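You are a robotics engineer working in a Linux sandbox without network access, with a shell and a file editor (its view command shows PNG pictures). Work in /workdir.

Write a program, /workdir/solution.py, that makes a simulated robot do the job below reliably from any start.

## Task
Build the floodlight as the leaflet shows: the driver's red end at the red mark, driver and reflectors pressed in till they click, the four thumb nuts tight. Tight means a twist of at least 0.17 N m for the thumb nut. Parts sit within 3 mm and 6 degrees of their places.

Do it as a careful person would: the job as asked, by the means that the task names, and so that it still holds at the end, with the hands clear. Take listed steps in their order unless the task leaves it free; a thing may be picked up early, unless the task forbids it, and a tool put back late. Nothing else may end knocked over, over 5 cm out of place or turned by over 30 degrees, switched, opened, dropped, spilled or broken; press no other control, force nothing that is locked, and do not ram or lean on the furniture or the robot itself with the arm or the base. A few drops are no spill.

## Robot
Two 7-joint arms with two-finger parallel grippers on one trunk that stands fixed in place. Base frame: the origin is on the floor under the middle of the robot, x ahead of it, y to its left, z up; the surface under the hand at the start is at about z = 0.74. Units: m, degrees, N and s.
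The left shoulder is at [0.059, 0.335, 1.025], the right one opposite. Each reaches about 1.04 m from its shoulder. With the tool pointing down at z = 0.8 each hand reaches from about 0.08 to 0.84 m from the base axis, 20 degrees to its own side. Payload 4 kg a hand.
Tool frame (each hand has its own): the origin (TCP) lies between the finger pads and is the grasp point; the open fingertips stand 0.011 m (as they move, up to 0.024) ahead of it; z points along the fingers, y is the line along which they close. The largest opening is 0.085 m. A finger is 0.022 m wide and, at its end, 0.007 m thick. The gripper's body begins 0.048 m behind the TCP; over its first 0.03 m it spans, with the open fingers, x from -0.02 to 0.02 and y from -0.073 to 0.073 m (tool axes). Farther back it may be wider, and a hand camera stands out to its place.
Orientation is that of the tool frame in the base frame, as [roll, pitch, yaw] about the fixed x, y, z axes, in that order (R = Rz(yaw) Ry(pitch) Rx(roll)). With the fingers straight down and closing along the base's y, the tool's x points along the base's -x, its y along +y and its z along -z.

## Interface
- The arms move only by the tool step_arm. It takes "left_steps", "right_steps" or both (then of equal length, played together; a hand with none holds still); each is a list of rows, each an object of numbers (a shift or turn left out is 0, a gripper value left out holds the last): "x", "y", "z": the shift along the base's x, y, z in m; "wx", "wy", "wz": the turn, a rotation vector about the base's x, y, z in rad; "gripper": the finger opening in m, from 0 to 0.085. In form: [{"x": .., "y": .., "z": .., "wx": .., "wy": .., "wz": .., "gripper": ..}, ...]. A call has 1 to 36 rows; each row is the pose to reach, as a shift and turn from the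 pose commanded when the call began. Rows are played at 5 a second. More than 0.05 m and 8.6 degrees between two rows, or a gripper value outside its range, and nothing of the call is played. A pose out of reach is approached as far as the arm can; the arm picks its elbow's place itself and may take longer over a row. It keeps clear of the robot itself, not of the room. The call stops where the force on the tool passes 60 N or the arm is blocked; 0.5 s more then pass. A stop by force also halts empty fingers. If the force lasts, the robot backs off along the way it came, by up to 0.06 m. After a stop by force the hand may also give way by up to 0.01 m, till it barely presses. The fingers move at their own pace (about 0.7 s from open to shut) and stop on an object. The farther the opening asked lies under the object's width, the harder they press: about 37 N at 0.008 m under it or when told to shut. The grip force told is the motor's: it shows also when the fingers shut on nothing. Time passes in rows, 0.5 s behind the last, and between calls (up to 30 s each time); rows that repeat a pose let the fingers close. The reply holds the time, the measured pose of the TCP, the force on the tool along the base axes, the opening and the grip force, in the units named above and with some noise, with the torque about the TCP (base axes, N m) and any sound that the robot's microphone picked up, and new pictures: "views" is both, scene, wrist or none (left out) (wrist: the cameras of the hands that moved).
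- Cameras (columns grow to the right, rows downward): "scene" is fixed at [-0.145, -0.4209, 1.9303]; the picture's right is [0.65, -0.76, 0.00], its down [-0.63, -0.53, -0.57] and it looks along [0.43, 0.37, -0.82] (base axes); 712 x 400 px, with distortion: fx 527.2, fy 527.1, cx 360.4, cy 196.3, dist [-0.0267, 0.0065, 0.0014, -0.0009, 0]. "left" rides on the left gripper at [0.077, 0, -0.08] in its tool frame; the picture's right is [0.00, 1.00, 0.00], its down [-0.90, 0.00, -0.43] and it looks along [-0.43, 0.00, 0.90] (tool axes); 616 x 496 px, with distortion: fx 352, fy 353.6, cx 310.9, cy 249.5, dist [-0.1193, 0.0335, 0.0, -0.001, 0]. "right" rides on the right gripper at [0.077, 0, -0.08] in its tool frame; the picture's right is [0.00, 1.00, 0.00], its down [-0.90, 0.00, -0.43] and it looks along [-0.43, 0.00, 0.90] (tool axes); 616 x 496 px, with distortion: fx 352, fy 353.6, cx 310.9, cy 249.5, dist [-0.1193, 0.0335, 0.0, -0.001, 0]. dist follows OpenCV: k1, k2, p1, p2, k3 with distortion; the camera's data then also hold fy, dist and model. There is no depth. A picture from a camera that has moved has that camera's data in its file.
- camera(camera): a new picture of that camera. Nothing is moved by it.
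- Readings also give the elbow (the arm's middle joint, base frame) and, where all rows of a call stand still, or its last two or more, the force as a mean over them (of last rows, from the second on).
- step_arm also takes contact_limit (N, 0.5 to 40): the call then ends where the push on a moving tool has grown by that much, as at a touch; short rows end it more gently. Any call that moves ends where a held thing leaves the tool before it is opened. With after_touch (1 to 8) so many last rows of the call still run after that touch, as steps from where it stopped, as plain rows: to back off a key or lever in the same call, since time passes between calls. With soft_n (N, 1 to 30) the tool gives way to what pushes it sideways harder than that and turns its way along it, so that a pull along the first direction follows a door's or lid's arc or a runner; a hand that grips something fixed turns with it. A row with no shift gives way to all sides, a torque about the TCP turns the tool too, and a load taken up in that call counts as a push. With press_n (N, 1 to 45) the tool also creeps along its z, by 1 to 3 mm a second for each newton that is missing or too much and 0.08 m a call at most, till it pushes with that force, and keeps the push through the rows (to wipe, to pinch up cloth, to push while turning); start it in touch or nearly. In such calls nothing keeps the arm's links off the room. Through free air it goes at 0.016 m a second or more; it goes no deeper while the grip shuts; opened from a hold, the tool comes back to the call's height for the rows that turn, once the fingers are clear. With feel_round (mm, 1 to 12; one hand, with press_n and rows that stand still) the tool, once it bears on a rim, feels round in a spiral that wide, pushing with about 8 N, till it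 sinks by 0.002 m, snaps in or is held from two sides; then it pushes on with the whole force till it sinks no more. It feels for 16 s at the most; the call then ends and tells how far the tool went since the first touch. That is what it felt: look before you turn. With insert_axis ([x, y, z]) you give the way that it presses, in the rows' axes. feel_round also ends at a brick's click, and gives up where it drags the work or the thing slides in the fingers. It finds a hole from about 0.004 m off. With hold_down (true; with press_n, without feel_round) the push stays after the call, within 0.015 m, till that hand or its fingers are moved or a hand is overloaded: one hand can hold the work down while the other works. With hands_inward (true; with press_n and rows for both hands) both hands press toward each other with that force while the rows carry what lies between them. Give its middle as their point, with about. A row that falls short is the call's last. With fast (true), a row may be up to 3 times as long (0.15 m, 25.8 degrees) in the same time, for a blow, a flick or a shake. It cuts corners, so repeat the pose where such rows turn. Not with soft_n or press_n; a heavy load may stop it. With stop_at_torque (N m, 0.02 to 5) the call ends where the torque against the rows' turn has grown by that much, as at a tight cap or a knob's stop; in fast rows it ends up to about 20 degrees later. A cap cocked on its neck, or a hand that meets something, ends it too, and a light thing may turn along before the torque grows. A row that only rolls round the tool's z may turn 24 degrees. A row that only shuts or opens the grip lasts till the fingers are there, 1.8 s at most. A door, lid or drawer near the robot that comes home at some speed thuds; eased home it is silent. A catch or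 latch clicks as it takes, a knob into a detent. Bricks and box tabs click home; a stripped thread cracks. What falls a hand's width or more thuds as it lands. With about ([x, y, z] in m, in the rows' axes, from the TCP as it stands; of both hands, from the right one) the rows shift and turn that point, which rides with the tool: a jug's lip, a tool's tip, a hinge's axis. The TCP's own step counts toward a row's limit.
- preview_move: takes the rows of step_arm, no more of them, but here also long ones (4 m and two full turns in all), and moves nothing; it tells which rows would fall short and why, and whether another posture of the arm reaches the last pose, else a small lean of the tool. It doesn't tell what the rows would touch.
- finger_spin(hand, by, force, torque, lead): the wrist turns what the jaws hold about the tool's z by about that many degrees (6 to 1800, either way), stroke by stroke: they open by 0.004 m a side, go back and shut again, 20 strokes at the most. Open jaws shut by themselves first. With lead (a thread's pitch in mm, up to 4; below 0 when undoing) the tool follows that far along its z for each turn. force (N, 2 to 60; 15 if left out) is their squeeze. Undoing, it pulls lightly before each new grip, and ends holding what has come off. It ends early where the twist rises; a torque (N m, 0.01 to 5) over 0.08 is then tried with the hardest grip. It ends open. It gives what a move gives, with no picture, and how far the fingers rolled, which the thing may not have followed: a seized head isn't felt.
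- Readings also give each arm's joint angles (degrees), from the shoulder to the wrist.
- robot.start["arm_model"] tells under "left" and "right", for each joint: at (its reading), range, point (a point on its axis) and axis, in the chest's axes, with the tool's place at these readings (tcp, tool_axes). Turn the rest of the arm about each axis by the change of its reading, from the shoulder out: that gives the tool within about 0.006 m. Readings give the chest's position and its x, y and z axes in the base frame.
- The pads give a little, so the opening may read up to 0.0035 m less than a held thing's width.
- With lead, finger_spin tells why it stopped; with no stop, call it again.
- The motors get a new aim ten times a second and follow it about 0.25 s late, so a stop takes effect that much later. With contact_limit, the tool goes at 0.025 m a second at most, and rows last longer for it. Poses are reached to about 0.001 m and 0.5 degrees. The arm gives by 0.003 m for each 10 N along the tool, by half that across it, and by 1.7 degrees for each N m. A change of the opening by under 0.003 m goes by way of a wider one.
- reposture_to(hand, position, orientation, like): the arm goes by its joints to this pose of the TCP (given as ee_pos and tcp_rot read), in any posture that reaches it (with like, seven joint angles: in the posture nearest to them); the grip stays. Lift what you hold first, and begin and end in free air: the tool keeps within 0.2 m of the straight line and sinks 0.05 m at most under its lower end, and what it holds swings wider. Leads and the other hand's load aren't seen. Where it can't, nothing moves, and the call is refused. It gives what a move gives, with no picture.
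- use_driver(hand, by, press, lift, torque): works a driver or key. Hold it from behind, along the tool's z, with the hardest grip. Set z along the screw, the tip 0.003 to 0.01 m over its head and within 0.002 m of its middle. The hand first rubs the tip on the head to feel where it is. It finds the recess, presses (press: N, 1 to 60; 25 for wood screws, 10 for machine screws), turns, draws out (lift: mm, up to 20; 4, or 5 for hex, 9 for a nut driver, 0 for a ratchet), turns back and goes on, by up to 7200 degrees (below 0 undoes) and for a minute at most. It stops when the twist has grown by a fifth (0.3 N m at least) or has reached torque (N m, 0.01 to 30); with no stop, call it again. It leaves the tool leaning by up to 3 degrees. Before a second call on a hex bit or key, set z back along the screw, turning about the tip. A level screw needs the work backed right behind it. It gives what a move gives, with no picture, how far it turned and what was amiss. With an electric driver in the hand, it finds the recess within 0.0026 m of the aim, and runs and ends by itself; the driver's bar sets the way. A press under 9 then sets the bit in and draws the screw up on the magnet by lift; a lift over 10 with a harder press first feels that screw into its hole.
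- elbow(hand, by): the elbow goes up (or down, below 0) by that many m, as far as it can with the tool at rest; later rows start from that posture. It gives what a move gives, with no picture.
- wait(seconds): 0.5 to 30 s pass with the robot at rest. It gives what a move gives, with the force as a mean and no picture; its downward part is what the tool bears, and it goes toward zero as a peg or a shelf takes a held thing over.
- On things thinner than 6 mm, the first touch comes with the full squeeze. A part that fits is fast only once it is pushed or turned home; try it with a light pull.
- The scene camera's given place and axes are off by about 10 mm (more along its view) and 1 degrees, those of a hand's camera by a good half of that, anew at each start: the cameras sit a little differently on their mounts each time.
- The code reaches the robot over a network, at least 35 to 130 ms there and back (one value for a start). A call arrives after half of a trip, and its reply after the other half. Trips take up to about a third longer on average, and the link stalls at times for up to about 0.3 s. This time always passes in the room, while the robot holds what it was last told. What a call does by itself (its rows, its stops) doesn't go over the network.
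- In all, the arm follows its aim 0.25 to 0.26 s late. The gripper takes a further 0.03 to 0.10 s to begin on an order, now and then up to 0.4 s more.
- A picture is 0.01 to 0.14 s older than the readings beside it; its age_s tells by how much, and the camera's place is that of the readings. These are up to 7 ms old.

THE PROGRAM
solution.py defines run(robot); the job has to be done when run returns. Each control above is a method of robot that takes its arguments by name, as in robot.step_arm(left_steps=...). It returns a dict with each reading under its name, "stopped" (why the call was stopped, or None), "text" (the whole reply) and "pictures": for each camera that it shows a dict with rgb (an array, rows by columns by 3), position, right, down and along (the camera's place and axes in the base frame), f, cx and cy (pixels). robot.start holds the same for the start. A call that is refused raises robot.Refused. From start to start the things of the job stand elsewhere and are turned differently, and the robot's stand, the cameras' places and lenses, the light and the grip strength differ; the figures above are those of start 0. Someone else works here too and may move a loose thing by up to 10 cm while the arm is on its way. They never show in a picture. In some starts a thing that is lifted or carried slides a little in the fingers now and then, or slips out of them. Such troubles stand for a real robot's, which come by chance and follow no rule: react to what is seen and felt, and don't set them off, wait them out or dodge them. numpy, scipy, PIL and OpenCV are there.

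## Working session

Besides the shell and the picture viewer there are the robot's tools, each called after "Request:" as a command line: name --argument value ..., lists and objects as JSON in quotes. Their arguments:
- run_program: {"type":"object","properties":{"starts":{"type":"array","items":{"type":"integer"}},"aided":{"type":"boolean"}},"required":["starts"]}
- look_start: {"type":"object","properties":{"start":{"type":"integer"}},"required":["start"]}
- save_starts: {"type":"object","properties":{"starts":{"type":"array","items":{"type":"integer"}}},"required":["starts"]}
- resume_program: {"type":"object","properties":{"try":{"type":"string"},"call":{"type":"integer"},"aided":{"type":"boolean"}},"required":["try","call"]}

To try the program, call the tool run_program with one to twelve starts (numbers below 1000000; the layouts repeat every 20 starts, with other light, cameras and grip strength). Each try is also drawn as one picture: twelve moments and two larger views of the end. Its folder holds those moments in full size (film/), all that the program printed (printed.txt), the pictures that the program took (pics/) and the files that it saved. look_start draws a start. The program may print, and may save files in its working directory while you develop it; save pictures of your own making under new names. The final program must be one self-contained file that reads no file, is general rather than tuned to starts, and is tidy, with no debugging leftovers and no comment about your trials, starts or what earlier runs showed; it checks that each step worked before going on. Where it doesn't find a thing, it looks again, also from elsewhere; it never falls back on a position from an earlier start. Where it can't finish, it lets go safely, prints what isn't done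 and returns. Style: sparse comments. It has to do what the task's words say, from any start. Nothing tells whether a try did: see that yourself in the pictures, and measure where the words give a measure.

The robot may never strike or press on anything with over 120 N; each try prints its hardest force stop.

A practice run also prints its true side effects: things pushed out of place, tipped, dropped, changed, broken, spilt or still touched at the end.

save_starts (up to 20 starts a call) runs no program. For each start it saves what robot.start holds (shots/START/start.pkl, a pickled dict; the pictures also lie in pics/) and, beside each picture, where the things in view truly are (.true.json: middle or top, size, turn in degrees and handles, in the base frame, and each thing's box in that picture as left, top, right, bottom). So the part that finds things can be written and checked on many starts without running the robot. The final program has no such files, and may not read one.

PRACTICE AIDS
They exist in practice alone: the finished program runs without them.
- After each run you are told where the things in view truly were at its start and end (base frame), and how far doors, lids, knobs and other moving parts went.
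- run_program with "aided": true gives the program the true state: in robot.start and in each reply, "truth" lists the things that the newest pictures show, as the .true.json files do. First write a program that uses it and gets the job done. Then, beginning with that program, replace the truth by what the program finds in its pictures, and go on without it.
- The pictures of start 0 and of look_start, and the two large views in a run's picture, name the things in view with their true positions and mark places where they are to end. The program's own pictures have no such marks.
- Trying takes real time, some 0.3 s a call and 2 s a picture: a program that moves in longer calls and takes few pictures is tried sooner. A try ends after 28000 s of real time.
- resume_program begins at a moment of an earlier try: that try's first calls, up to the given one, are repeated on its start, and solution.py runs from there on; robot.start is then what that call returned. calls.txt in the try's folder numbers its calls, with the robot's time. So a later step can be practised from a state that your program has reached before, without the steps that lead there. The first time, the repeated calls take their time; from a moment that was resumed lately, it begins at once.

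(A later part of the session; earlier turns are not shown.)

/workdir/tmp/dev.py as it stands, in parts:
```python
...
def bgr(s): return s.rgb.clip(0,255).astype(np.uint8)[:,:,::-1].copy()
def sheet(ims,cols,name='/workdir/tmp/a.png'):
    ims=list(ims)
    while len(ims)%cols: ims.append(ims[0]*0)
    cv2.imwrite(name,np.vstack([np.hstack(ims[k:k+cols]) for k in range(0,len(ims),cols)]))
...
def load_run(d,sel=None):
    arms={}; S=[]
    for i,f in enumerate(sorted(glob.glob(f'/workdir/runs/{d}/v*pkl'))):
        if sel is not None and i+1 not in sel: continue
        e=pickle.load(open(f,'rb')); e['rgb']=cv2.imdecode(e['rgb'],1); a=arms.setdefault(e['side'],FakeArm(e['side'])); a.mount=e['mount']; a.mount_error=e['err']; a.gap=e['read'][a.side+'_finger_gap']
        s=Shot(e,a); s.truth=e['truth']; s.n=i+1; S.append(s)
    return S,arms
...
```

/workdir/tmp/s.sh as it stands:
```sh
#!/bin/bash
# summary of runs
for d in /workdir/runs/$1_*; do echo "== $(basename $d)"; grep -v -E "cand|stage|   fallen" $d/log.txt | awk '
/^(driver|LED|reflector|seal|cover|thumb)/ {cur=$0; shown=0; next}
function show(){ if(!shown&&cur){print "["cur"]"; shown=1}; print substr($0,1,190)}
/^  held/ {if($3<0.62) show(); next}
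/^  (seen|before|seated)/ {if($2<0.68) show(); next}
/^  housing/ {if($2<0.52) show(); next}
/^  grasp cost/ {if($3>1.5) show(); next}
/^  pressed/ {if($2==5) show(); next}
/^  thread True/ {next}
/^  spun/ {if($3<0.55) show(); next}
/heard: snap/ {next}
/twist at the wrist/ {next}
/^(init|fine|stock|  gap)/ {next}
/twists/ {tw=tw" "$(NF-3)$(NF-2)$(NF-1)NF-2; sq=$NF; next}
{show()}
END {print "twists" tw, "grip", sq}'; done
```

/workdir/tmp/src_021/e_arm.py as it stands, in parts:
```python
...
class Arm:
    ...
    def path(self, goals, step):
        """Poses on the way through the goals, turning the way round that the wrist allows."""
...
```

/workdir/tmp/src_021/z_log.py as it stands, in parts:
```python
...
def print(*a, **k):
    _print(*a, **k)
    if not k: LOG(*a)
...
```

Request:
run_program --starts '[32,33,35,36,37,38,40,41,47,48]'

```text
start 32: the program ran to its end; ended at 1742 s after 627 calls; force stops 0; side effects: none; picture: runs/022_start32/film.png
truly, at the start (base frame, m): floodlight housing middle [0.546, 0.185, 0.772], turned -89.0 degrees; led module middle [0.545, 0.007, 0.759], turned -90.0 degrees; led module middle [0.545, -0.065, 0.759], turned -90.0 degrees; led module middle [0.545, -0.137, 0.759], turned -90.0 degrees; seal frame middle [0.41, 0.451, 0.76], turned -90.0 degrees; glazed cover middle [0.601, 0.413, 0.778], turned 86.0 degrees; led driver middle [0.61, -0.026, 0.758], turned 84.0 degrees; reflector cup middle [0.402, -0.251, 0.749], turned -16.0 degrees; reflector cup middle [0.609, -0.221, 0.749], turned 38.0 degrees; reflector cup middle [0.363, -0.022, 0.755], turned -65.0 degrees; thumb nut middle [0.465, 0.032, 0.754], turned 145.0 degrees; thumb nut middle [0.468, -0.065, 0.754], turned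 -23.0 degrees; thumb nut middle [0.426, -0.089, 0.754], turned 4.0 degrees; thumb nut middle [0.484, -0.22, 0.748], turned -112.0 degrees; address label middle [0.645, -0.345, 0.815], turned -90.0 degrees; floodlight parts board middle [0.505, -0.065, 0.747], turned -90.0 degrees
truly, at the end (base frame, m): floodlight housing middle [0.548, 0.185, 0.772], turned -88.0 degrees; led module middle [0.511, 0.234, 0.763], turned -88.0 degrees; led module middle [0.512, 0.184, 0.763], turned -88.0 degrees; led module middle [0.514, 0.134, 0.763], turned -88.0 degrees; seal frame middle [0.534, 0.184, 0.788], turned -88.0 degrees; glazed cover middle [0.534, 0.184, 0.811], turned 92.0 degrees; led driver middle [0.57, 0.186, 0.77], turned -88.0 degrees; reflector cup middle [0.512, 0.184, 0.776], turned 16.0 degrees; reflector cup middle [0.514, 0.134, 0.776], turned 55.0 degrees; reflector cup middle [0.511, 0.234, 0.776], turned -47.0 degrees; thumb nut middle [0.592, 0.273, 0.805], turned 176.0 degrees; thumb nut middle [0.47, 0.269, 0.805], turned 26.0 degrees; thumb nut middle [0.597, 0.101, 0.805], turned 40.0 degrees; thumb nut middle [0.475, 0.097, 0.805], turned -103.0 degrees; floodlight cover board middle [0.486, 0.451, 0.749], turned -90.0 degrees; red banana plug middle [0.569, -0.661, 0.746], turned 0.0 degrees
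The floodlight is built.

start 33: the program ran to its end; ended at 1897 s after 708 calls; force stops 0; side effects: none; picture: runs/022_start33/film.png
truly, at the start (base frame, m): floodlight housing middle [0.495, 0.176, 0.772], turned -85.0 degrees; led module middle [0.495, 0.007, 0.759], turned -90.0 degrees; led module middle [0.495, -0.065, 0.759], turned -90.0 degrees; led module middle [0.495, -0.137, 0.759], turned -90.0 degrees; seal frame middle [0.369, 0.502, 0.76], turned -89.0 degrees; glazed cover middle [0.561, 0.468, 0.778], turned -78.0 degrees; led driver middle [0.567, -0.065, 0.758], turned -90.0 degrees; reflector cup middle [0.316, 0.106, 0.749], turned 33.0 degrees; reflector cup middle [0.285, -0.204, 0.749], turned -96.0 degrees; reflector cup middle [0.356, 0.021, 0.755], turned -129.0 degrees; thumb nut middle [0.289, 0.168, 0.748], turned -90.0 degrees; thumb nut middle [0.347, -0.038, 0.754], turned 90.0 degrees; thumb nut middle [0.389, -0.078, 0.754], turned 72.0 degrees; thumb nut middle [0.277, -0.138, 0.748], turned 178.0 degrees; address label middle [0.595, -0.345, 0.815], turned -90.0 degrees; label feeder middle [0.621, -0.345, 0.777], turned -90.0 degrees
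truly, at the end (base frame, m): floodlight housing middle [0.498, 0.177, 0.772], turned -87.0 degrees; led module middle [0.459, 0.225, 0.763], turned -88.0 degrees; led module middle [0.461, 0.175, 0.763], turned -87.0 degrees; led module middle [0.464, 0.125, 0.763], turned -87.0 degrees; seal frame middle [0.484, 0.176, 0.788], turned -87.0 degrees; glazed cover middle [0.484, 0.177, 0.811], turned -87.0 degrees; led driver middle [0.519, 0.178, 0.77], turned -87.0 degrees; reflector cup middle [0.461, 0.175, 0.776], turned 50.0 degrees; reflector cup middle [0.464, 0.125, 0.776], turned -64.0 degrees; reflector cup middle [0.459, 0.225, 0.776], turned -112.0 degrees; thumb nut middle [0.54, 0.265, 0.805], turned -47.0 degrees; thumb nut middle [0.549, 0.093, 0.805], turned 86.0 degrees; thumb nut middle [0.418, 0.259, 0.805], turned 98.0 degrees; thumb nut middle [0.427, 0.087, 0.805], turned -67.0 degrees; floodlight cover board middle [0.445, 0.503, 0.749], turned -89.0 degrees; red banana plug middle [0.519, -0.66, 0.746], turned 0.0 degrees
Looking again: the fingers did not close on the thumb nut.
Looking again: the fingers met something beside the thumb nut.
The floodlight is built.

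start 35: the program ran to its end; ended at 2674 s after 974 calls; force stops 0; side effects: none; picture: runs/022_start35/film.png
truly, at the start (base frame, m): floodlight housing middle [0.507, 0.034, 0.772], turned -175.0 degrees; led module middle [0.496, -0.136, 0.759], turned -91.0 degrees; led module middle [0.495, -0.208, 0.759], turned -91.0 degrees; led module middle [0.493, -0.28, 0.759], turned -91.0 degrees; seal frame middle [0.384, 0.323, 0.76], turned -85.0 degrees; glazed cover middle [0.548, 0.337, 0.778], turned -85.0 degrees; led driver middle [0.587, -0.178, 0.758], turned -74.0 degrees; reflector cup middle [0.71, -0.215, 0.749], turned -11.0 degrees; reflector cup middle [0.453, -0.431, 0.749], turned -25.0 degrees; reflector cup middle [0.423, -0.362, 0.749], turned 11.0 degrees; thumb nut middle [0.398, -0.136, 0.754], turned -144.0 degrees; thumb nut middle [0.347, -0.178, 0.754], turned 89.0 degrees; thumb nut middle [0.386, -0.239, 0.754], turned -75.0 degrees; thumb nut middle [0.356, -0.414, 0.748], turned -125.0 degrees; address label middle [0.595, -0.495, 0.815], turned -90.0 degrees; label feeder middle [0.621, -0.495, 0.777], turned -90.0 degrees
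truly, at the end (base frame, m): floodlight housing middle [0.509, 0.034, 0.772], turned -175.0 degrees; led module middle [0.555, 0.075, 0.763], turned 5.0 degrees; led module middle [0.506, 0.07, 0.763], turned 5.0 degrees; led module middle [0.456, 0.065, 0.763], turned 6.0 degrees; seal frame middle [0.508, 0.047, 0.788], turned -175.0 degrees; glazed cover middle [0.507, 0.047, 0.811], turned -175.0 degrees; led driver middle [0.511, 0.012, 0.77], turned -175.0 degrees; reflector cup middle [0.506, 0.07, 0.776], turned 129.0 degrees; reflector cup middle [0.456, 0.065, 0.776], turned -46.0 degrees; reflector cup middle [0.555, 0.075, 0.776], turned 136.0 degrees; thumb nut middle [0.416, 0.101, 0.805], turned 127.0 degrees; thumb nut middle [0.588, 0.116, 0.805], turned -37.0 degrees; thumb nut middle [0.427, -0.021, 0.805], turned -65.0 degrees; address label middle [0.595, -0.495, 0.815], turned -90.0 degrees; label feeder middle [0.621, -0.495, 0.777], turned -90.0 degrees; red banana plug middle [0.519, -0.811, 0.746], turned 0.0 degrees
Looking again: the reflector is no longer between the fingers.
Looking again: the right hand lost its part.
Looking again: no reflector is to be seen.
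Looking again: no reflector is to be seen.
Looking again: no reflector is to be seen.
The floodlight is built.

start 36: the program ran to its end; ended at 2678 s after 1146 calls; force stops 0; side effects: none; picture: runs/022_start36/film.png
truly, at the start (base frame, m): floodlight housing middle [0.369, 0.154, 0.772], turned -109.0 degrees; led module middle [0.435, -0.056, 0.759], turned -91.0 degrees; led module middle [0.435, -0.128, 0.759], turned -91.0 degrees; led module middle [0.434, -0.2, 0.759], turned -91.0 degrees; seal frame middle [0.317, 0.433, 0.76], turned -88.0 degrees; glazed cover middle [0.481, 0.437, 0.778], turned -88.0 degrees; led driver middle [0.589, -0.152, 0.752], turned 75.0 degrees; reflector cup middle [0.541, 0.193, 0.749], turned -20.0 degrees; reflector cup middle [0.308, -0.307, 0.749], turned -127.0 degrees; reflector cup middle [0.35, -0.136, 0.755], turned 59.0 degrees; thumb nut middle [0.388, -0.068, 0.754], turned -82.0 degrees; thumb nut middle [0.253, -0.095, 0.754], turned -40.0 degrees; thumb nut middle [0.286, -0.153, 0.754], turned 89.0 degrees; thumb nut middle [0.361, -0.221, 0.754], turned 33.0 degrees; address label middle [0.545, -0.395, 0.815], turned -90.0 degrees; label feeder middle [0.571, -0.395, 0.777], turned -90.0 degrees
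truly, at the end (base frame, m): floodlight housing middle [0.383, 0.144, 0.772], turned -106.0 degrees; led module middle [0.347, 0.154, 0.763], turned -106.0 degrees; led module middle [0.361, 0.202, 0.763], turned -106.0 degrees; led module middle [0.334, 0.105, 0.763], turned 74.0 degrees; seal frame middle [0.317, 0.433, 0.76], turned -88.0 degrees; glazed cover middle [0.481, 0.437, 0.778], turned -88.0 degrees; led driver middle [0.403, 0.138, 0.77], turned -105.0 degrees; reflector cup middle [0.562, 0.205, 0.756], turned -28.0 degrees; reflector cup middle [0.347, 0.154, 0.776], turned -97.0 degrees; reflector cup middle [0.361, 0.202, 0.776], turned 73.0 degrees; thumb nut middle [0.388, -0.068, 0.754], turned -82.0 degrees; thumb nut middle [0.253, -0.095, 0.754], turned -40.0 degrees; thumb nut middle [0.286, -0.153, 0.754], turned 89.0 degrees; thumb nut middle [0.361, -0.221, 0.754], turned 33.0 degrees; floodlight cover board middle [0.393, 0.435, 0.749], turned -88.0 degrees; red banana plug middle [0.469, -0.71, 0.746], turned 0.0 degrees
Looking again: the driver is no longer between the fingers.
Looking again: the left hand lost its part.
Looking again: the left hand lost its part.
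Looking again: the fingers did not close on the LED module.
Looking again: the fingers did not close on the LED module.
Looking again: the left hand lost its part.
Looking again: the fingers met something beside the LED module.
Looking again: the fingers met something beside the LED module.
Looking again: the reflector is no longer where it was.
Looking again: the fingers met something beside the reflector.
Looking again: the reflector is no longer between the fingers.
Looking again: the reflector is no longer between the fingers.
Looking again: no reflector is to be seen.
Looking again: the fingers met something beside the reflector.
Looking again: the fingers met something beside the reflector.
Looking again: the fingers met something beside the reflector.
Stopped: the reflector could not be fitted.
Not done: reflector, seal frame, cover, thumb nut, thumb nut, thumb nut, thumb nut.

start 37: the program ran to its end; ended at 1828 s after 670 calls; force stops 0; side effects: none; picture: runs/022_start37/film.png
truly, at the start (base frame, m): floodlight housing middle [0.481, 0.262, 0.772], turned 2.0 degrees; led module middle [0.495, 0.057, 0.759], turned -90.0 degrees; led module middle [0.495, -0.015, 0.759], turned -90.0 degrees; led module middle [0.495, -0.087, 0.759], turned -90.0 degrees; seal frame middle [0.364, 0.518, 0.76], turned -84.0 degrees; glazed cover middle [0.568, 0.498, 0.778], turned -85.0 degrees; led driver middle [0.572, 0.019, 0.758], turned -48.0 degrees; reflector cup middle [0.341, -0.188, 0.749], turned 39.0 degrees; reflector cup middle [0.429, 0.058, 0.755], turned 164.0 degrees; reflector cup middle [0.561, -0.099, 0.755], turned -177.0 degrees; thumb nut middle [0.336, 0.135, 0.748], turned 56.0 degrees; thumb nut middle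 [0.338, 0.048, 0.754], turned -65.0 degrees; thumb nut middle [0.347, -0.042, 0.754], turned 90.0 degrees; thumb nut middle [0.474, -0.166, 0.748], turned 53.0 degrees; address label middle [0.595, -0.295, 0.815], turned -90.0 degrees; label feeder middle [0.621, -0.295, 0.777], turned -90.0 degrees
truly, at the end (base frame, m): floodlight housing middle [0.478, 0.262, 0.772], turned 2.0 degrees; led module middle [0.479, 0.225, 0.763], turned 2.0 degrees; led module middle [0.429, 0.223, 0.763], turned 2.0 degrees; led module middle [0.529, 0.227, 0.763], turned 2.0 degrees; seal frame middle [0.477, 0.247, 0.788], turned 2.0 degrees; glazed cover middle [0.477, 0.247, 0.811], turned 2.0 degrees; led driver middle [0.477, 0.283, 0.77], turned 2.0 degrees; reflector cup middle [0.429, 0.223, 0.776], turned 162.0 degrees; reflector cup middle [0.529, 0.227, 0.776], turned -102.0 degrees; reflector cup middle [0.479, 0.225, 0.776], turned -71.0 degrees; thumb nut middle [0.566, 0.19, 0.805], turned 57.0 degrees; thumb nut middle [0.562, 0.312, 0.805], turned 0.0 degrees; thumb nut middle [0.394, 0.183, 0.805], turned 118.0 degrees; thumb nut middle [0.39, 0.305, 0.805], turned 114.0 degrees; floodlight cover board middle [0.44, 0.526, 0.749], turned -84.0 degrees; red banana plug middle [0.519, -0.611, 0.746], turned 0.0 degrees
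Looking again: the left hand lost its part.
The floodlight is built.

start 38: the program ran to its end; ended at 1667 s after 596 calls; force stops 0; side effects: none; picture: runs/022_start38/film.png
truly, at the start (base frame, m): floodlight housing middle [0.521, 0.176, 0.772], turned -96.0 degrees; led module middle [0.495, 0.007, 0.759], turned -90.0 degrees; led module middle [0.495, -0.065, 0.759], turned -90.0 degrees; led module middle [0.495, -0.137, 0.759], turned -90.0 degrees; seal frame middle [0.397, 0.519, 0.76], turned -93.0 degrees; glazed cover middle [0.593, 0.573, 0.777], turned -6.0 degrees; led driver middle [0.575, -0.084, 0.758], turned 52.0 degrees; reflector cup middle [0.373, -0.253, 0.749], turned -103.0 degrees; reflector cup middle [0.315, 0.188, 0.749], turned 20.0 degrees; reflector cup middle [0.443, -0.209, 0.749], turned 39.0 degrees; thumb nut middle [0.293, 0.106, 0.748], turned 81.0 degrees; thumb nut middle [0.313, -0.061, 0.754], turned -166.0 degrees; thumb nut middle [0.306, -0.13, 0.754], turned -177.0 degrees; thumb nut middle [0.278, -0.181, 0.748], turned 31.0 degrees; address label middle [0.595, -0.345, 0.815], turned -90.0 degrees; label feeder middle [0.621, -0.345, 0.777], turned -90.0 degrees
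truly, at the end (base frame, m): floodlight housing middle [0.523, 0.175, 0.772], turned -97.0 degrees; led module middle [0.492, 0.229, 0.763], turned -97.0 degrees; led module middle [0.487, 0.18, 0.763], turned -97.0 degrees; led module middle [0.48, 0.129, 0.763], turned -97.0 degrees; seal frame middle [0.509, 0.176, 0.788], turned -97.0 degrees; glazed cover middle [0.508, 0.176, 0.811], turned -97.0 degrees; led driver middle [0.544, 0.173, 0.77], turned -97.0 degrees; reflector cup middle [0.487, 0.18, 0.776], turned -81.0 degrees; reflector cup middle [0.492, 0.229, 0.776], turned 12.0 degrees; reflector cup middle [0.48, 0.129, 0.776], turned 63.0 degrees; thumb nut middle [0.559, 0.084, 0.805], turned 100.0 degrees; thumb nut middle [0.579, 0.255, 0.805], turned -43.0 degrees; thumb nut middle [0.458, 0.269, 0.805], turned -111.0 degrees; thumb nut middle [0.438, 0.099, 0.805], turned 77.0 degrees; floodlight cover board middle [0.472, 0.515, 0.749], turned -93.0 degrees; red banana plug middle [0.519, -0.66, 0.746], turned 0.0 degrees
The floodlight is built.

start 40: the program ran to its end; ended at 1871 s after 692 calls; force stops 0; side effects: none; picture: runs/022_start40/film.png
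truly, at the start (base frame, m): floodlight housing middle [0.363, 0.185, 0.772], turned 4.0 degrees; led module middle [0.445, -0.021, 0.759], turned -90.0 degrees; led module middle [0.444, -0.093, 0.759], turned -90.0 degrees; led module middle [0.444, -0.165, 0.759], turned -90.0 degrees; seal frame middle [0.342, 0.429, 0.76], turned -75.0 degrees; glazed cover middle [0.501, 0.471, 0.778], turned -75.0 degrees; led driver middle [0.373, -0.113, 0.758], turned -99.0 degrees; reflector cup middle [0.369, -0.021, 0.755], turned 90.0 degrees; reflector cup middle [0.366, -0.286, 0.749], turned 167.0 degrees; reflector cup middle [0.621, -0.139, 0.749], turned 123.0 degrees; thumb nut middle [0.333, 0.057, 0.748], turned -43.0 degrees; thumb nut middle [0.32, -0.018, 0.754], turned -164.0 degrees; thumb nut middle [0.259, -0.061, 0.754], turned 18.0 degrees; thumb nut middle [0.253, -0.171, 0.754], turned 68.0 degrees; address label middle [0.545, -0.395, 0.815], turned -90.0 degrees; label feeder middle [0.571, -0.395, 0.777], turned -90.0 degrees
truly, at the end (base frame, m): floodlight housing middle [0.361, 0.187, 0.772], turned 4.0 degrees; led module middle [0.414, 0.154, 0.763], turned 4.0 degrees; led module middle [0.314, 0.147, 0.763], turned 4.0 degrees; led module middle [0.364, 0.151, 0.763], turned 4.0 degrees; seal frame middle [0.362, 0.172, 0.788], turned 4.0 degrees; glazed cover middle [0.362, 0.173, 0.811], turned -176.0 degrees; led driver middle [0.36, 0.208, 0.77], turned 4.0 degrees; reflector cup middle [0.414, 0.154, 0.776], turned 139.0 degrees; reflector cup middle [0.364, 0.151, 0.776], turned -45.0 degrees; reflector cup middle [0.314, 0.147, 0.776], turned -130.0 degrees; thumb nut middle [0.28, 0.106, 0.805], turned -17.0 degrees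; thumb nut middle [0.444, 0.239, 0.805], turned -138.0 degrees; thumb nut middle [0.272, 0.228, 0.805], turned 26.0 degrees; thumb nut middle [0.452, 0.117, 0.805], turned 120.0 degrees; floodlight cover board middle [0.416, 0.449, 0.749], turned -75.0 degrees; red banana plug middle [0.469, -0.71, 0.746], turned 0.0 degrees
Looking again: the right hand lost its part.
Looking again: the left hand lost its part.
The floodlight is built.

start 41: the program ran to its end; ended at 1680 s after 602 calls; force stops 0; side effects: none; picture: runs/022_start41/film.png
truly, at the start (base frame, m): floodlight housing middle [0.462, 0.156, 0.772], turned -146.0 degrees; led module middle [0.445, -0.043, 0.759], turned -90.0 degrees; led module middle [0.445, -0.115, 0.759], turned -90.0 degrees; led module middle [0.445, -0.187, 0.759], turned -90.0 degrees; seal frame middle [0.322, 0.472, 0.76], turned -96.0 degrees; glazed cover middle [0.496, 0.476, 0.778], turned -90.0 degrees; led driver middle [0.529, -0.08, 0.758], turned 68.0 degrees; reflector cup middle [0.265, 0.275, 0.749], turned 44.0 degrees; reflector cup middle [0.256, 0.128, 0.749], turned -18.0 degrees; reflector cup middle [0.462, -0.284, 0.749], turned 151.0 degrees; thumb nut middle [0.243, 0.021, 0.748], turned 142.0 degrees; thumb nut middle [0.314, -0.104, 0.754], turned 85.0 degrees; thumb nut middle [0.379, -0.119, 0.754], turned 63.0 degrees; thumb nut middle [0.383, -0.21, 0.754], turned -140.0 degrees; address label middle [0.545, -0.395, 0.815], turned -90.0 degrees; floodlight leaflet middle [0.729, 0.248, 0.873], turned -86.0 degrees
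truly, at the end (base frame, m): floodlight housing middle [0.462, 0.155, 0.772], turned -145.0 degrees; led module middle [0.482, 0.213, 0.763], turned -145.0 degrees; led module middle [0.441, 0.184, 0.763], turned -145.0 degrees; led module middle [0.4, 0.156, 0.763], turned -145.0 degrees; seal frame middle [0.454, 0.167, 0.788], turned -145.0 degrees; glazed cover middle [0.454, 0.166, 0.811], turned -145.0 degrees; led driver middle [0.474, 0.137, 0.77], turned -145.0 degrees; reflector cup middle [0.441, 0.184, 0.776], turned -75.0 degrees; reflector cup middle [0.482, 0.213, 0.776], turned -58.0 degrees; reflector cup middle [0.4, 0.156, 0.776], turned 96.0 degrees; thumb nut middle [0.559, 0.166, 0.805], turned 147.0 degrees; thumb nut middle [0.418, 0.067, 0.805], turned 116.0 degrees; thumb nut middle [0.348, 0.167, 0.805], turned -105.0 degrees; floodlight cover board middle [0.397, 0.464, 0.749], turned -96.0 degrees; red banana plug middle [0.469, -0.71, 0.746], turned 0.0 degrees; red banana plug middle [0.511, -0.71, 0.746], turned 0.0 degrees
The floodlight is built.

start 47: the program ran to its end; ended at 1665 s after 553 calls; force stops 0; side effects: none; picture: runs/022_start47/film.png
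truly, at the start (base frame, m): floodlight housing middle [0.542, 0.06, 0.772], turned -19.0 degrees; led module middle [0.545, -0.143, 0.759], turned -90.0 degrees; led module middle [0.545, -0.215, 0.759], turned -90.0 degrees; led module middle [0.545, -0.287, 0.759], turned -90.0 degrees; seal frame middle [0.433, 0.338, 0.76], turned -92.0 degrees; glazed cover middle [0.653, 0.394, 0.777], turned 177.0 degrees; led driver middle [0.631, -0.254, 0.758], turned 115.0 degrees; reflector cup middle [0.425, -0.428, 0.749], turned -62.0 degrees; reflector cup middle [0.511, -0.4, 0.749], turned -53.0 degrees; reflector cup middle [0.469, -0.287, 0.755], turned 90.0 degrees; thumb nut middle [0.327, -0.022, 0.748], turned -124.0 degrees; thumb nut middle [0.447, -0.118, 0.754], turned 36.0 degrees; thumb nut middle [0.42, -0.244, 0.754], turned -110.0 degrees; thumb nut middle [0.397, -0.296, 0.754], turned 90.0 degrees; floodlight parts board middle [0.505, -0.215, 0.747], turned -90.0 degrees; address label middle [0.645, -0.495, 0.815], turned -90.0 degrees
truly, at the end (base frame, m): floodlight housing middle [0.542, 0.061, 0.772], turned -19.0 degrees; led module middle [0.484, 0.043, 0.763], turned -19.0 degrees; led module middle [0.531, 0.027, 0.763], turned -19.0 degrees; led module middle [0.578, 0.01, 0.763], turned -19.0 degrees; seal frame middle [0.539, 0.047, 0.788], turned -19.0 degrees; glazed cover middle [0.539, 0.048, 0.811], turned 161.0 degrees; led driver middle [0.549, 0.081, 0.77], turned -19.0 degrees; reflector cup middle [0.484, 0.043, 0.776], turned 54.0 degrees; reflector cup middle [0.578, 0.01, 0.776], turned 62.0 degrees; reflector cup middle [0.531, 0.027, 0.776], turned -170.0 degrees; thumb nut middle [0.639, 0.077, 0.805],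 turned -74.0 degrees; thumb nut middle [0.599, -0.038, 0.805], turned 33.0 degrees; thumb nut middle [0.437, 0.017, 0.805], turned -81.0 degrees; thumb nut middle [0.476, 0.133, 0.805], turned 119.0 degrees; address label middle [0.645, -0.495, 0.815], turned -90.0 degrees; floodlight cover board middle [0.509, 0.335, 0.749], turned -92.0 degrees
The floodlight is built.

start 48: the program ran to its end; ended at 1800 s after 598 calls; force stops 0; side effects: none; picture: runs/022_start48/film.png
truly, at the start (base frame, m): floodlight housing middle [0.34, 0.032, 0.772], turned -76.0 degrees; led module middle [0.445, -0.143, 0.759], turned -90.0 degrees; led module middle [0.445, -0.215, 0.759], turned -90.0 degrees; led module middle [0.445, -0.287, 0.759], turned -90.0 degrees; seal frame middle [0.321, 0.337, 0.76], turned -93.0 degrees; glazed cover middle [0.484, 0.329, 0.778], turned -93.0 degrees; led driver middle [0.506, -0.185, 0.758], turned 83.0 degrees; reflector cup middle [0.57, 0.093, 0.749], turned -40.0 degrees; reflector cup middle [0.513, -0.366, 0.749], turned 166.0 degrees; reflector cup middle [0.41, -0.366, 0.749], turned 100.0 degrees; thumb nut middle [0.23, -0.152, 0.75], turned 165.0 degrees; thumb nut middle [0.252, -0.218, 0.754], turned -33.0 degrees; thumb nut middle [0.29, -0.268, 0.754], turned -95.0 degrees; thumb nut middle [0.315, -0.427, 0.748], turned 170.0 degrees; address label middle [0.545, -0.495, 0.815], turned -90.0 degrees; label feeder middle [0.571, -0.495, 0.777], turned -90.0 degrees
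truly, at the end (base frame, m): floodlight housing middle [0.336, 0.035, 0.772], turned -75.0 degrees; led module middle [0.288, 0.074, 0.763], turned -75.0 degrees; led module middle [0.301, 0.026, 0.763], turned -75.0 degrees; led module middle [0.314, -0.022, 0.763], turned -75.0 degrees; seal frame middle [0.323, 0.032, 0.788], turned -75.0 degrees; glazed cover middle [0.322, 0.03, 0.811], turned -75.0 degrees; led driver middle [0.357, 0.04, 0.77], turned -75.0 degrees; reflector cup middle [0.314, -0.022, 0.776], turned -53.0 degrees; reflector cup middle [0.288, 0.074, 0.776], turned -150.0 degrees; reflector cup middle [0.301, 0.026, 0.776], turned 145.0 degrees; thumb nut middle [0.285, -0.067, 0.805], turned 125.0 degrees; thumb nut middle [0.359, 0.13, 0.805], turned 4.0 degrees; thumb nut middle [0.403, -0.036, 0.805], turned -59.0 degrees; thumb nut middle [0.241, 0.099, 0.805], turned -94.0 degrees; address label middle [0.545, -0.495, 0.815], turned -90.0 degrees; label feeder middle [0.571, -0.495, 0.777], turned -90.0 degrees
Looking again: the right hand lost its part.
The floodlight is built.
```

```bash
cd /workdir; cp -r src tmp/src_022; ls runs/022_start35/film | tr '\n' ' '; python3 - <<'E'
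import sys; sys.path.insert(0,'/workdir/tmp')
from dev import *
ims=[]
for s in (35,41):
    fs=sorted(glob.glob(f'/workdir/runs/022_start{s}/film/*'))
    im=cv2.imread(f'/workdir/runs/022_start{s}/film.png'); print(im.shape); ims.append(im[int(im.shape[0]*.58):])
cv2.imwrite('/workdir/tmp/a.png',np.vstack(ims))
E
```

```text
00_0s.png 01_83s.png 02_134s.png 03_254s.png 04_392s.png 05_558s.png 06_871s.png 07_1141s.png 08_1412s.png 09_1803s.png 10_2168s.png 11_2674s.png (1000, 1280, 3)
(1000, 1280, 3)
```

View /workdir/tmp/a.png

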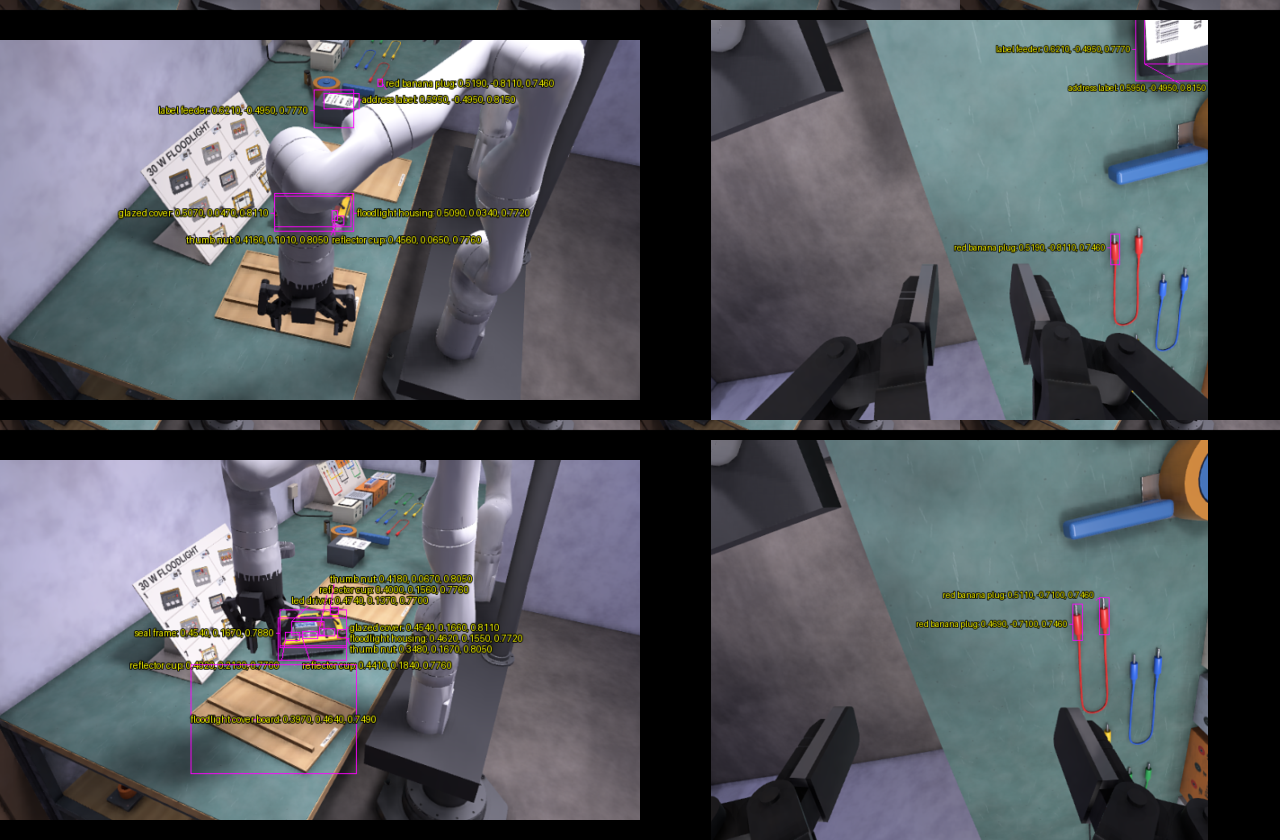

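```bash
cd /workdir && for s in 35 41; do grep seated runs/022_start$s/log.txt | tail -4 | cut -c1-70; done; python3 - <<'E'
import sys; sys.path.insert(0,'/workdir/tmp')
from dev import *
ims=[]
for s in (35,41):
    n=len(glob.glob(f'/workdir/runs/022_start{s}/v*pkl'))
    S,_=load_run(f'022_start{s}',(n,)); ims.append(bgr(S[0]))
sheet(ims,2)
E
tmp/s.sh 022 | grep -v -E "^  housing 0\.[45]|!! .*(sank|left the tool)" | cut -c1-150 | awk '/^\[/{p=$0; next} {if(p)print p; p=""; print}'
```

```text
  seated 0.84 64 [ 0.3 -0.1  1.2 -2.6 -5.6  0. ] 
  seated 0.87 66 [ 0.2  0.4 -0.4  2.7 -5.7 -0. ] 
  seated 0.84 64 [-0.1  0.9  0.4 -1.9 -6.7 -0. ] 
  seated 0.93 71 [ 0.1 -0.3  0.1  6.8  0.4  0. ] 
  seated 0.86 65 [ 0.   0.2 -0.7 -6.  -1.2 -0. ] 
  seated 0.84 64 [-0.2  0.   0.1  0.8 -1.2  0. ] 
  seated 0.88 67 [-0.2  0.1 -0.   4.  -3.3  0. ] 
  seated 0.82 62 [-0.4 -0.3  0.6 -5.2  0.7  0. ] 
== 022_start32
[LED module left 0.05 call 86]
  pressed 5 [ 0.1 -0.2 -0.5 -4.   0.2  2.6] [-0.5  1.3  0.4] 0
[LED module left 0.05 call 126]
  pressed 5 [ 1.   0.9 -0.6  6.8 -0.5 -2.4] [0.4 0.5 0.3] 0
[thumb nut right 0.04 call 566]
The floodlight is built.
twists 0.37,0.23,0.38]7 0.35,0.38,0.34]7 [0.31,0.39,0.47]3 0.3,0.31,0.35]4 grip 38.7
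== 022_start33
[driver left 0.04 call 52]
  pressed 5 [ -1.6   0.   -0.3   2.1 -11.3   0. ] [ 1.3 -0.5 -0.1] 1
[reflector left 0.03 call 185]
  held 63 0.61 [-0.4  0.8  0.  -0.6 -1.   0. ] 
[thumb nut right 1.88 call 542]
  grasp cost 1.88 wind 132 room 0.003
  grasp cost 1.88 wind 132 room 0.003
Looking again: the fingers did not close on the thumb nut.
[thumb nut left 4.43 call 586]
  grasp cost 4.43 wind 141 room 0.001
  grasp cost 4.72 wind 140 room 0.001
Looking again: the fingers met something beside the thumb nut.
  turning left 1.74 lean 40 (np.float64(-38.98011256480214), 0) wind 58 waist [ 8.  -0.  19.7] room 0.005
  set down 0.02 [ 364. -132.  746.]
  examined [ 363.7 -131.9  753. ] 5 1.22 (2, '')
[thumb nut left 0.03 call 647]
The floodlight is built.
twists 0.18,0.2,0.12]10 0.22,0.18,-0.02]10 0.26,0.23,0.19]10 0.22,0.17,0.04]10 grip 24.0
== 022_start35
[reflector right 0.22 call 196]
  before 0.04 [0.3 0.1 0.1 0.5 5.  0. ]
Looking again: the reflector is no longer between the fingers.
[reflector right 0.33 call 305]
Looking again: the right hand lost its part.
  doubtful [ 368.1 -270.7  734.9]
  examined [ 366.9 -270.1  750. ] 5 0.79 (178, '')
  examined [506.7  45.9 775.7] 5 0.69 (62, '')
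  examined [303.5 284.5 753. ] 5 0.6 (97, '')
  examined [ 940.2 -190.9  753. ] 0 0 None
  examined [300. 330. 753.] 5 0.66 (97, '')
  examined [ 984.9 -273.8  753. ] 0 0 None
  examined [ 516.9 -805.4  753. ] 5 0.33 (100, '')
  examined [ 556.3 -804.9  753. ] 5 0.29 (60, '')
Looking again: no reflector is to be seen.
  doubtful [ 366.  -273.   730.1]
  examined [ 555.8 -806.6  753. ] 5 0.34 (61, '')
  examined [ 514.4 -805.4  753. ] 5 0.26 (101, '')
  examined [ 601. -893.  753.] 2 0.35 (63, '')
  examined [ 797.9 -705.6  753. ] 1 0.71 (98, '')
  examined [ 810. -730.  753.] 0 0 None
  examined [ 792. -674.  753.] 1 0.67 (60, '')
  examined [ 834.9 -728.8  753. ] 0 0 None
  examined [ 842. -752.  753.] 0 0 None
Looking again: no reflector is to be seen.
  doubtful [ 367.4 -270.2  734. ]
  examined [ 783.5 -672.   753. ] 0 0 None
  examined [ 798. -708.  753.] 0 0 None
  examined [ 757.8 -848.1  753. ] 0 0 None
  examined [ 557.4 -806.   753. ] 5 0.36 (61, '')
  examined [ 516. -804.  753.] 5 0.34 (63, '')
  examined [ 366.3 -270.   750. ] 5 0.8 (177, '')
  examined [ 306. -198.  753.] 5 0.46 (99, '')
  examined [ 294. -144.  753.] 5 0.36 (99, '')
Looking again: no reflector is to be seen.
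  doubtful [ 368.1 -270.3  734.8]
  examined [ 366.8 -269.9  750. ] 5 0.85 (176, '')
  turning right 2.84 lean 32 (np.float64(54.19315367630429), 2) wind 102 waist [ 8.  -0.  20.1] room 0.014
  before 0.61 [-0.9  0.   0.8 -3.1 11.8  0. ]
  set down 0.2 [ 480.9 -261.   766.8]
  examined [ 485.5 -253.3  753. ] 5 1.14 (22, '')
[thumb nut left 0.03 call 902]
The floodlight is built.
twists [0.23,0.29,0.39]3 0.26,0.34,0.38]7 0.25,0.39,0.4]5 0.32,0.38,0.39]10 grip 41.7
== 022_start36
[driver right 5.46 call 52]
  grasp cost 5.46 wind 303 room -0.003
  grasp cost 5.49 wind 303 room -0.003
  before 0.2 [ -0.3  -0.2  -0.   -6.  -11.1   7.7]
Looking again: the driver is no longer between the fingers.
[driver left 3.45 call 90]
  grasp cost 3.45 wind 115 room 0.001
  grasp cost 5.74 wind 115 room -0.003
[LED module left 0.1 call 163]
Looking again: the left hand lost its part.
  doubtful [322.4 169.  763.6]
  examined [355.  158.2 767.9] 5 1.21 (20, '')
[LED module left 14.57 call 219]
  relay by left 3.75
  grasp cost 3.75 wind 105 room -0.001
  grasp cost 3.84 wind 105 room -0.002
Looking again: the left hand lost its part.
[LED module left 14.41 call 256]
  relay by left 3.97
  grasp cost 3.97 wind 106 room -0.002
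  grasp cost 3.95 wind 106 room -0.002
  before 0.42 [  0.2  -1.   -0.7 -16.7   1.7  -7.3]
Looking again: the fingers did not close on the LED module.
[LED module left 17.42 call 301]
  relay by left 6.45
  grasp cost 6.45 wind 106 room -0.001
  grasp cost 6.82 wind 107 room -0.002
Looking again: the fingers did not close on the LED module.
  turning right 2.82 lean 15 (np.float64(1.7251994195210327), 0) wind 78 waist [-4.  -0.  20.5] room 0.004
  set down 0.61 [508.  84. 746.]
  examined [507.9  83.6 753. ] 5 0.86 (4, '')
[LED module left 0.17 call 371]
Looking again: the left hand lost its part.
[LED module left 2.65 call 416]
  grasp cost 2.65 wind 136 room 0.001
  grasp cost 3.34 wind 136 room -0.001
[LED module left 12.55 call 452]
  grasp cost 12.55 wind 124 room -0.013
  grasp cost 12.92 wind 124 room -0.013
Looking again: the fingers met something beside the LED module.
[LED module left 13.89 call 492]
  grasp cost 13.89 wind 124 room -0.011
  grasp cost 13.95 wind 124 room -0.011
Looking again: the fingers met something beside the LED module.
  turning left 13.78 lean 40 (np.float64(-39.691372443703806), 0) wind 125 waist [-2.8  0.  30.9] room 0.001
  set down 0.5 [556.  84. 746.]
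  examined [556.6  83.  753. ] 5 1.01 (180, '')
  turning left 6.51 lean 32 (np.float64(57.818386055744014), 3.5) wind 120 waist [ 8. -0. 22.] room 0.037
  set down 0.02 [555.9  64.  766. ]
  examined [556.3  60.2 753. ] 5 0.92 (90, '')
  turning left 0.67 lean 55 (np.float64(-35.20254370042291), 0) wind 118 waist [ 8.  -0.  18.5] room 0.014
  set down 0.01 [556.  84. 746.]
  examined [555.4  84.3 753. ] 5 0.94 (4, '')
[reflector right 2.2 call 716]
  grasp cost 2.2 wind 7 room 0.009
  seen 0.22 27 [ 506.7 -400.5  801.4] -15.0 tilt 3.4 
Looking again: the reflector is no longer where it was.
  doubtful [ 505.9 -376.4  796.8]
  examined [ 505.5 -376.7  806.1] 5 0.84 (178, '')
  turning left 18.22 lean 55 (np.float64(-36.64408436933392), 2) wind 191 waist [-8.   0.  21.7] room 0.0
  before 0.42 [ 0.4  0.   2.2 -3.4 25.6  0. ]
Looking again: the fingers met something beside the reflector.
  doubtful [ 515.9 -406.6  781.4]
  examined [ 516.6 -405.9  790. ] 5 0.88 (100, '')
  turning right 1.63 lean 44 (np.float64(60.11512496251662), 0) wind 272 waist [ 4.  -0.  18.2] room 0.01
  before 0.2 [-0.2 -0.1 -0.7 14.3 -2.   0.1]
Looking again: the reflector is no longer between the fingers.
  doubtful [ 512.7 -411.3  778.3]
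  examined [ 513.3 -412.1  786.8] 5 0.89 (100, '')
  turning right 1.47 lean 44 (np.float64(60.95168948847489), 0) wind 285 waist [ 0.   0.  18.2] room 0.012
  before 0.23 [  0.   -0.1  -0.8 -11.2 -16.3   0. ]
Looking again: the reflector is no longer between the fingers.
  doubtful [ 504.  -428.1  757.7]
  examined [ 502.9 -428.9  765.8] 5 0.79 (99, '')
  examined [ 508.7 -697.1  753. ] 5 0.3 (60, '')
  examined [ 470.3 -702.2  753. ] 5 0.29 (100, '')
  examined [ 735.8 -574.1  753. ] 4 0.41 (61, '')
  examined [ 758.7 -603.5  753. ] 3 0.57 (95, '')
  examined [ 798.6 -638.1  753. ] 1 0.26 (176, '')
  examined [ 557.6 -815.2  753. ] 5 0.24 (100, '')
  examined [ 600.4 -817.9  753. ] 4 0.32 (60, '')
Looking again: no reflector is to be seen.
  doubtful [ 526.9 -427.2  764.7]
  examined [ 596.2 -817.1  753. ] 4 0.33 (61, '')
  examined [ 554.  -819.1  753. ] 5 0.3 (99, '')
  examined [ 550. -890.  753.] 3 0.3 (58, '')
  examined [ 510. -706.  753.] 5 0.21 (101, '')
  examined [ 466.5 -702.5  753. ] 5 0.23 (101, '')
  examined [ 527.1 -426.4  773.6] 5 0.81 (100, '')
  turning right 4.63 lean 25 (np.float64(26.04614610150898), 2) wind 77 waist [ 8.  -0.  18.2] room 0.004
  before 0.52 [ 0.5  0.5  0.1 -3.8 15.9  0. ]
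Looking again: the fingers met something beside the reflector.
  doubtful [ 516.3 -414.6  773.1]
  examined [ 515.9 -415.2  782. ] 5 0.81 (63, '')
  turning left 0.49 lean 55 (np.float64(-7.552728858674244), 0) wind 168 waist [ 4.  -0.  15.1] room 0.01
  before 0.43 [ 0.1 -0.2  0.1  0.4 -5.2  0. ]
Looking again: the fingers met something beside the reflector.
  doubtful [ 504.2 -403.5  801.2]
  examined [ 505.3 -403.6  809.7] 5 0.87 (62, '')
  turning right 23.56 lean 43 (np.float64(-10.736786168174113), 2) wind 297 waist [-4.  -0.  21.6] room -0.001
  before 0.4 [-0.6  0.1 -0.2 -1.1 -3.2  0. ]
Looking again: the fingers met something beside the reflector.
Stopped: the reflector could not be fitted.
Not done: reflector, seal frame, cover, thumb nut, thumb nut, thumb nut, thumb nut.
twists grip 
== 022_start37
[LED module left 0.22 call 88]
Looking again: the left hand lost its part.
[LED module left 0.22 call 131]
  pressed 5 [ 0.9  0.7 -0.6  0.2 -8.2 -8.3] [0.1 0.7 0.7] 0
[reflector left 0.2 call 270]
  held 88 0.61 [-0.5  0.2  0.   0.1 -1.3 -0. ] 
  pressed 5 [ -5.1   0.1   6.    6.6 -93.9   2.7] [ 0.1 -0.2  0. ] 1
[seal frame left 0.29 call 344]
  pressed 5 [-0.9 -0.7  1.9 17.4 23.2 -2.8] [ 1.3 -0.4  0.8] 0
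[thumb nut left 0.04 call 601]
The floodlight is built.
twists 0.1,-0.01,0.15]10 0.14,0.09,0.12]10 0.12,0.05,0.12]10 0.04,0.12,0.09]10 grip 23.8
== 022_start38
[reflector left 0.04 call 243]
  held 84 0.61 [-0.1 -0.  -0.  -1.   1.2 -0. ] 
[thumb nut left 1.05 call 526]
The floodlight is built.
twists 0.2,0.06,0.12]10 0.32,0.23,0.23]10 0.13,0.13,0.12]10 0.17,0.06,0.1]10 grip 25.1
== 022_start40
[reflector right 0.18 call 215]
Looking again: the right hand lost its part.
[seal frame left 0.57 call 331]
Looking again: the left hand lost its part.
[seal frame left 1.83 call 375]
  grasp cost 1.83 wind 85 room 0.018
  grasp cost 1.85 wind 85 room 0.018
[thumb nut right 1.2 call 559]
  grasp cost 1.74 wind 114 room 0.003
[thumb nut left 2.54 call 622]
  grasp cost 2.54 wind 114 room 0.001
  grasp cost 1.83 wind 114 room 0.003
The floodlight is built.
twists 0.2,0.23,0.17]10 0.24,0.24,0.11]10 0.23,0.18,0.16]10 0.17,0.06,0.13]10 grip 28.3
== 022_start41
[LED module right 0.2 call 122]
  pressed 5 [ 0.2  0.3 -0.9 -2.2 -5.2 -4.5] [-0.7  0.8  0.4] 0
[thumb nut right 1.05 call 532]
The floodlight is built.
twists 0.32,0.39,0.41]6 0.15,0.46,0.44]6 0.21,0.29,0.46]5 0.22,0.34,0.54]7 grip 43.7
== 022_start47
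[reflector right 0.18 call 209]
  pressed 5 [-1.8  0.7  2.7 -3.1  2.9 -7.5] [ 0.1 -0.8  0.3] 1
[thumb nut left 2.13 call 499]
  grasp cost 2.13 wind 110 room 0.002
  grasp cost 1.88 wind 125 room 0.003
The floodlight is built.
twists 0.3,0.31,0.34]9 0.27,0.28,0.38]5 0.3,0.34,0.37]4 0.26,0.34,0.33]6 grip 35.9
== 022_start48
[LED module right 0.07 call 145]
Looking again: the right hand lost its part.
[LED module right 4.71 call 189]
  grasp cost 4.71 wind 115 room -0.003
  grasp cost 4.71 wind 115 room -0.003
  before 0.39 [ -0.2  -0.3   0.2 -13.2 -34.1   2.2]
[reflector right 0.1 call 288]
  pressed 5 [   0.6   -0.3   -0.8   -0.1 -109.2    5.6] [ 0.2 -1.4  1.8] 1
[seal frame left 0.46 call 322]
  pressed 5 [ -1.1  -1.    0.1 -13.7   8.9  -1.2] [-4.2 -4.7  9.5] 0
[thumb nut left 2.52 call 499]
  grasp cost 2.52 wind 116 room 0.001
[thumb nut left 2.66 call 545]
  grasp cost 2.66 wind 161 room 0.001
The floodlight is built.
twists 0.24,0.39,0.4]5 0.3,0.35,0.26]5 0.25,0.29,0.41]5 0.3,0.37,0.32]4 grip 37.8
```

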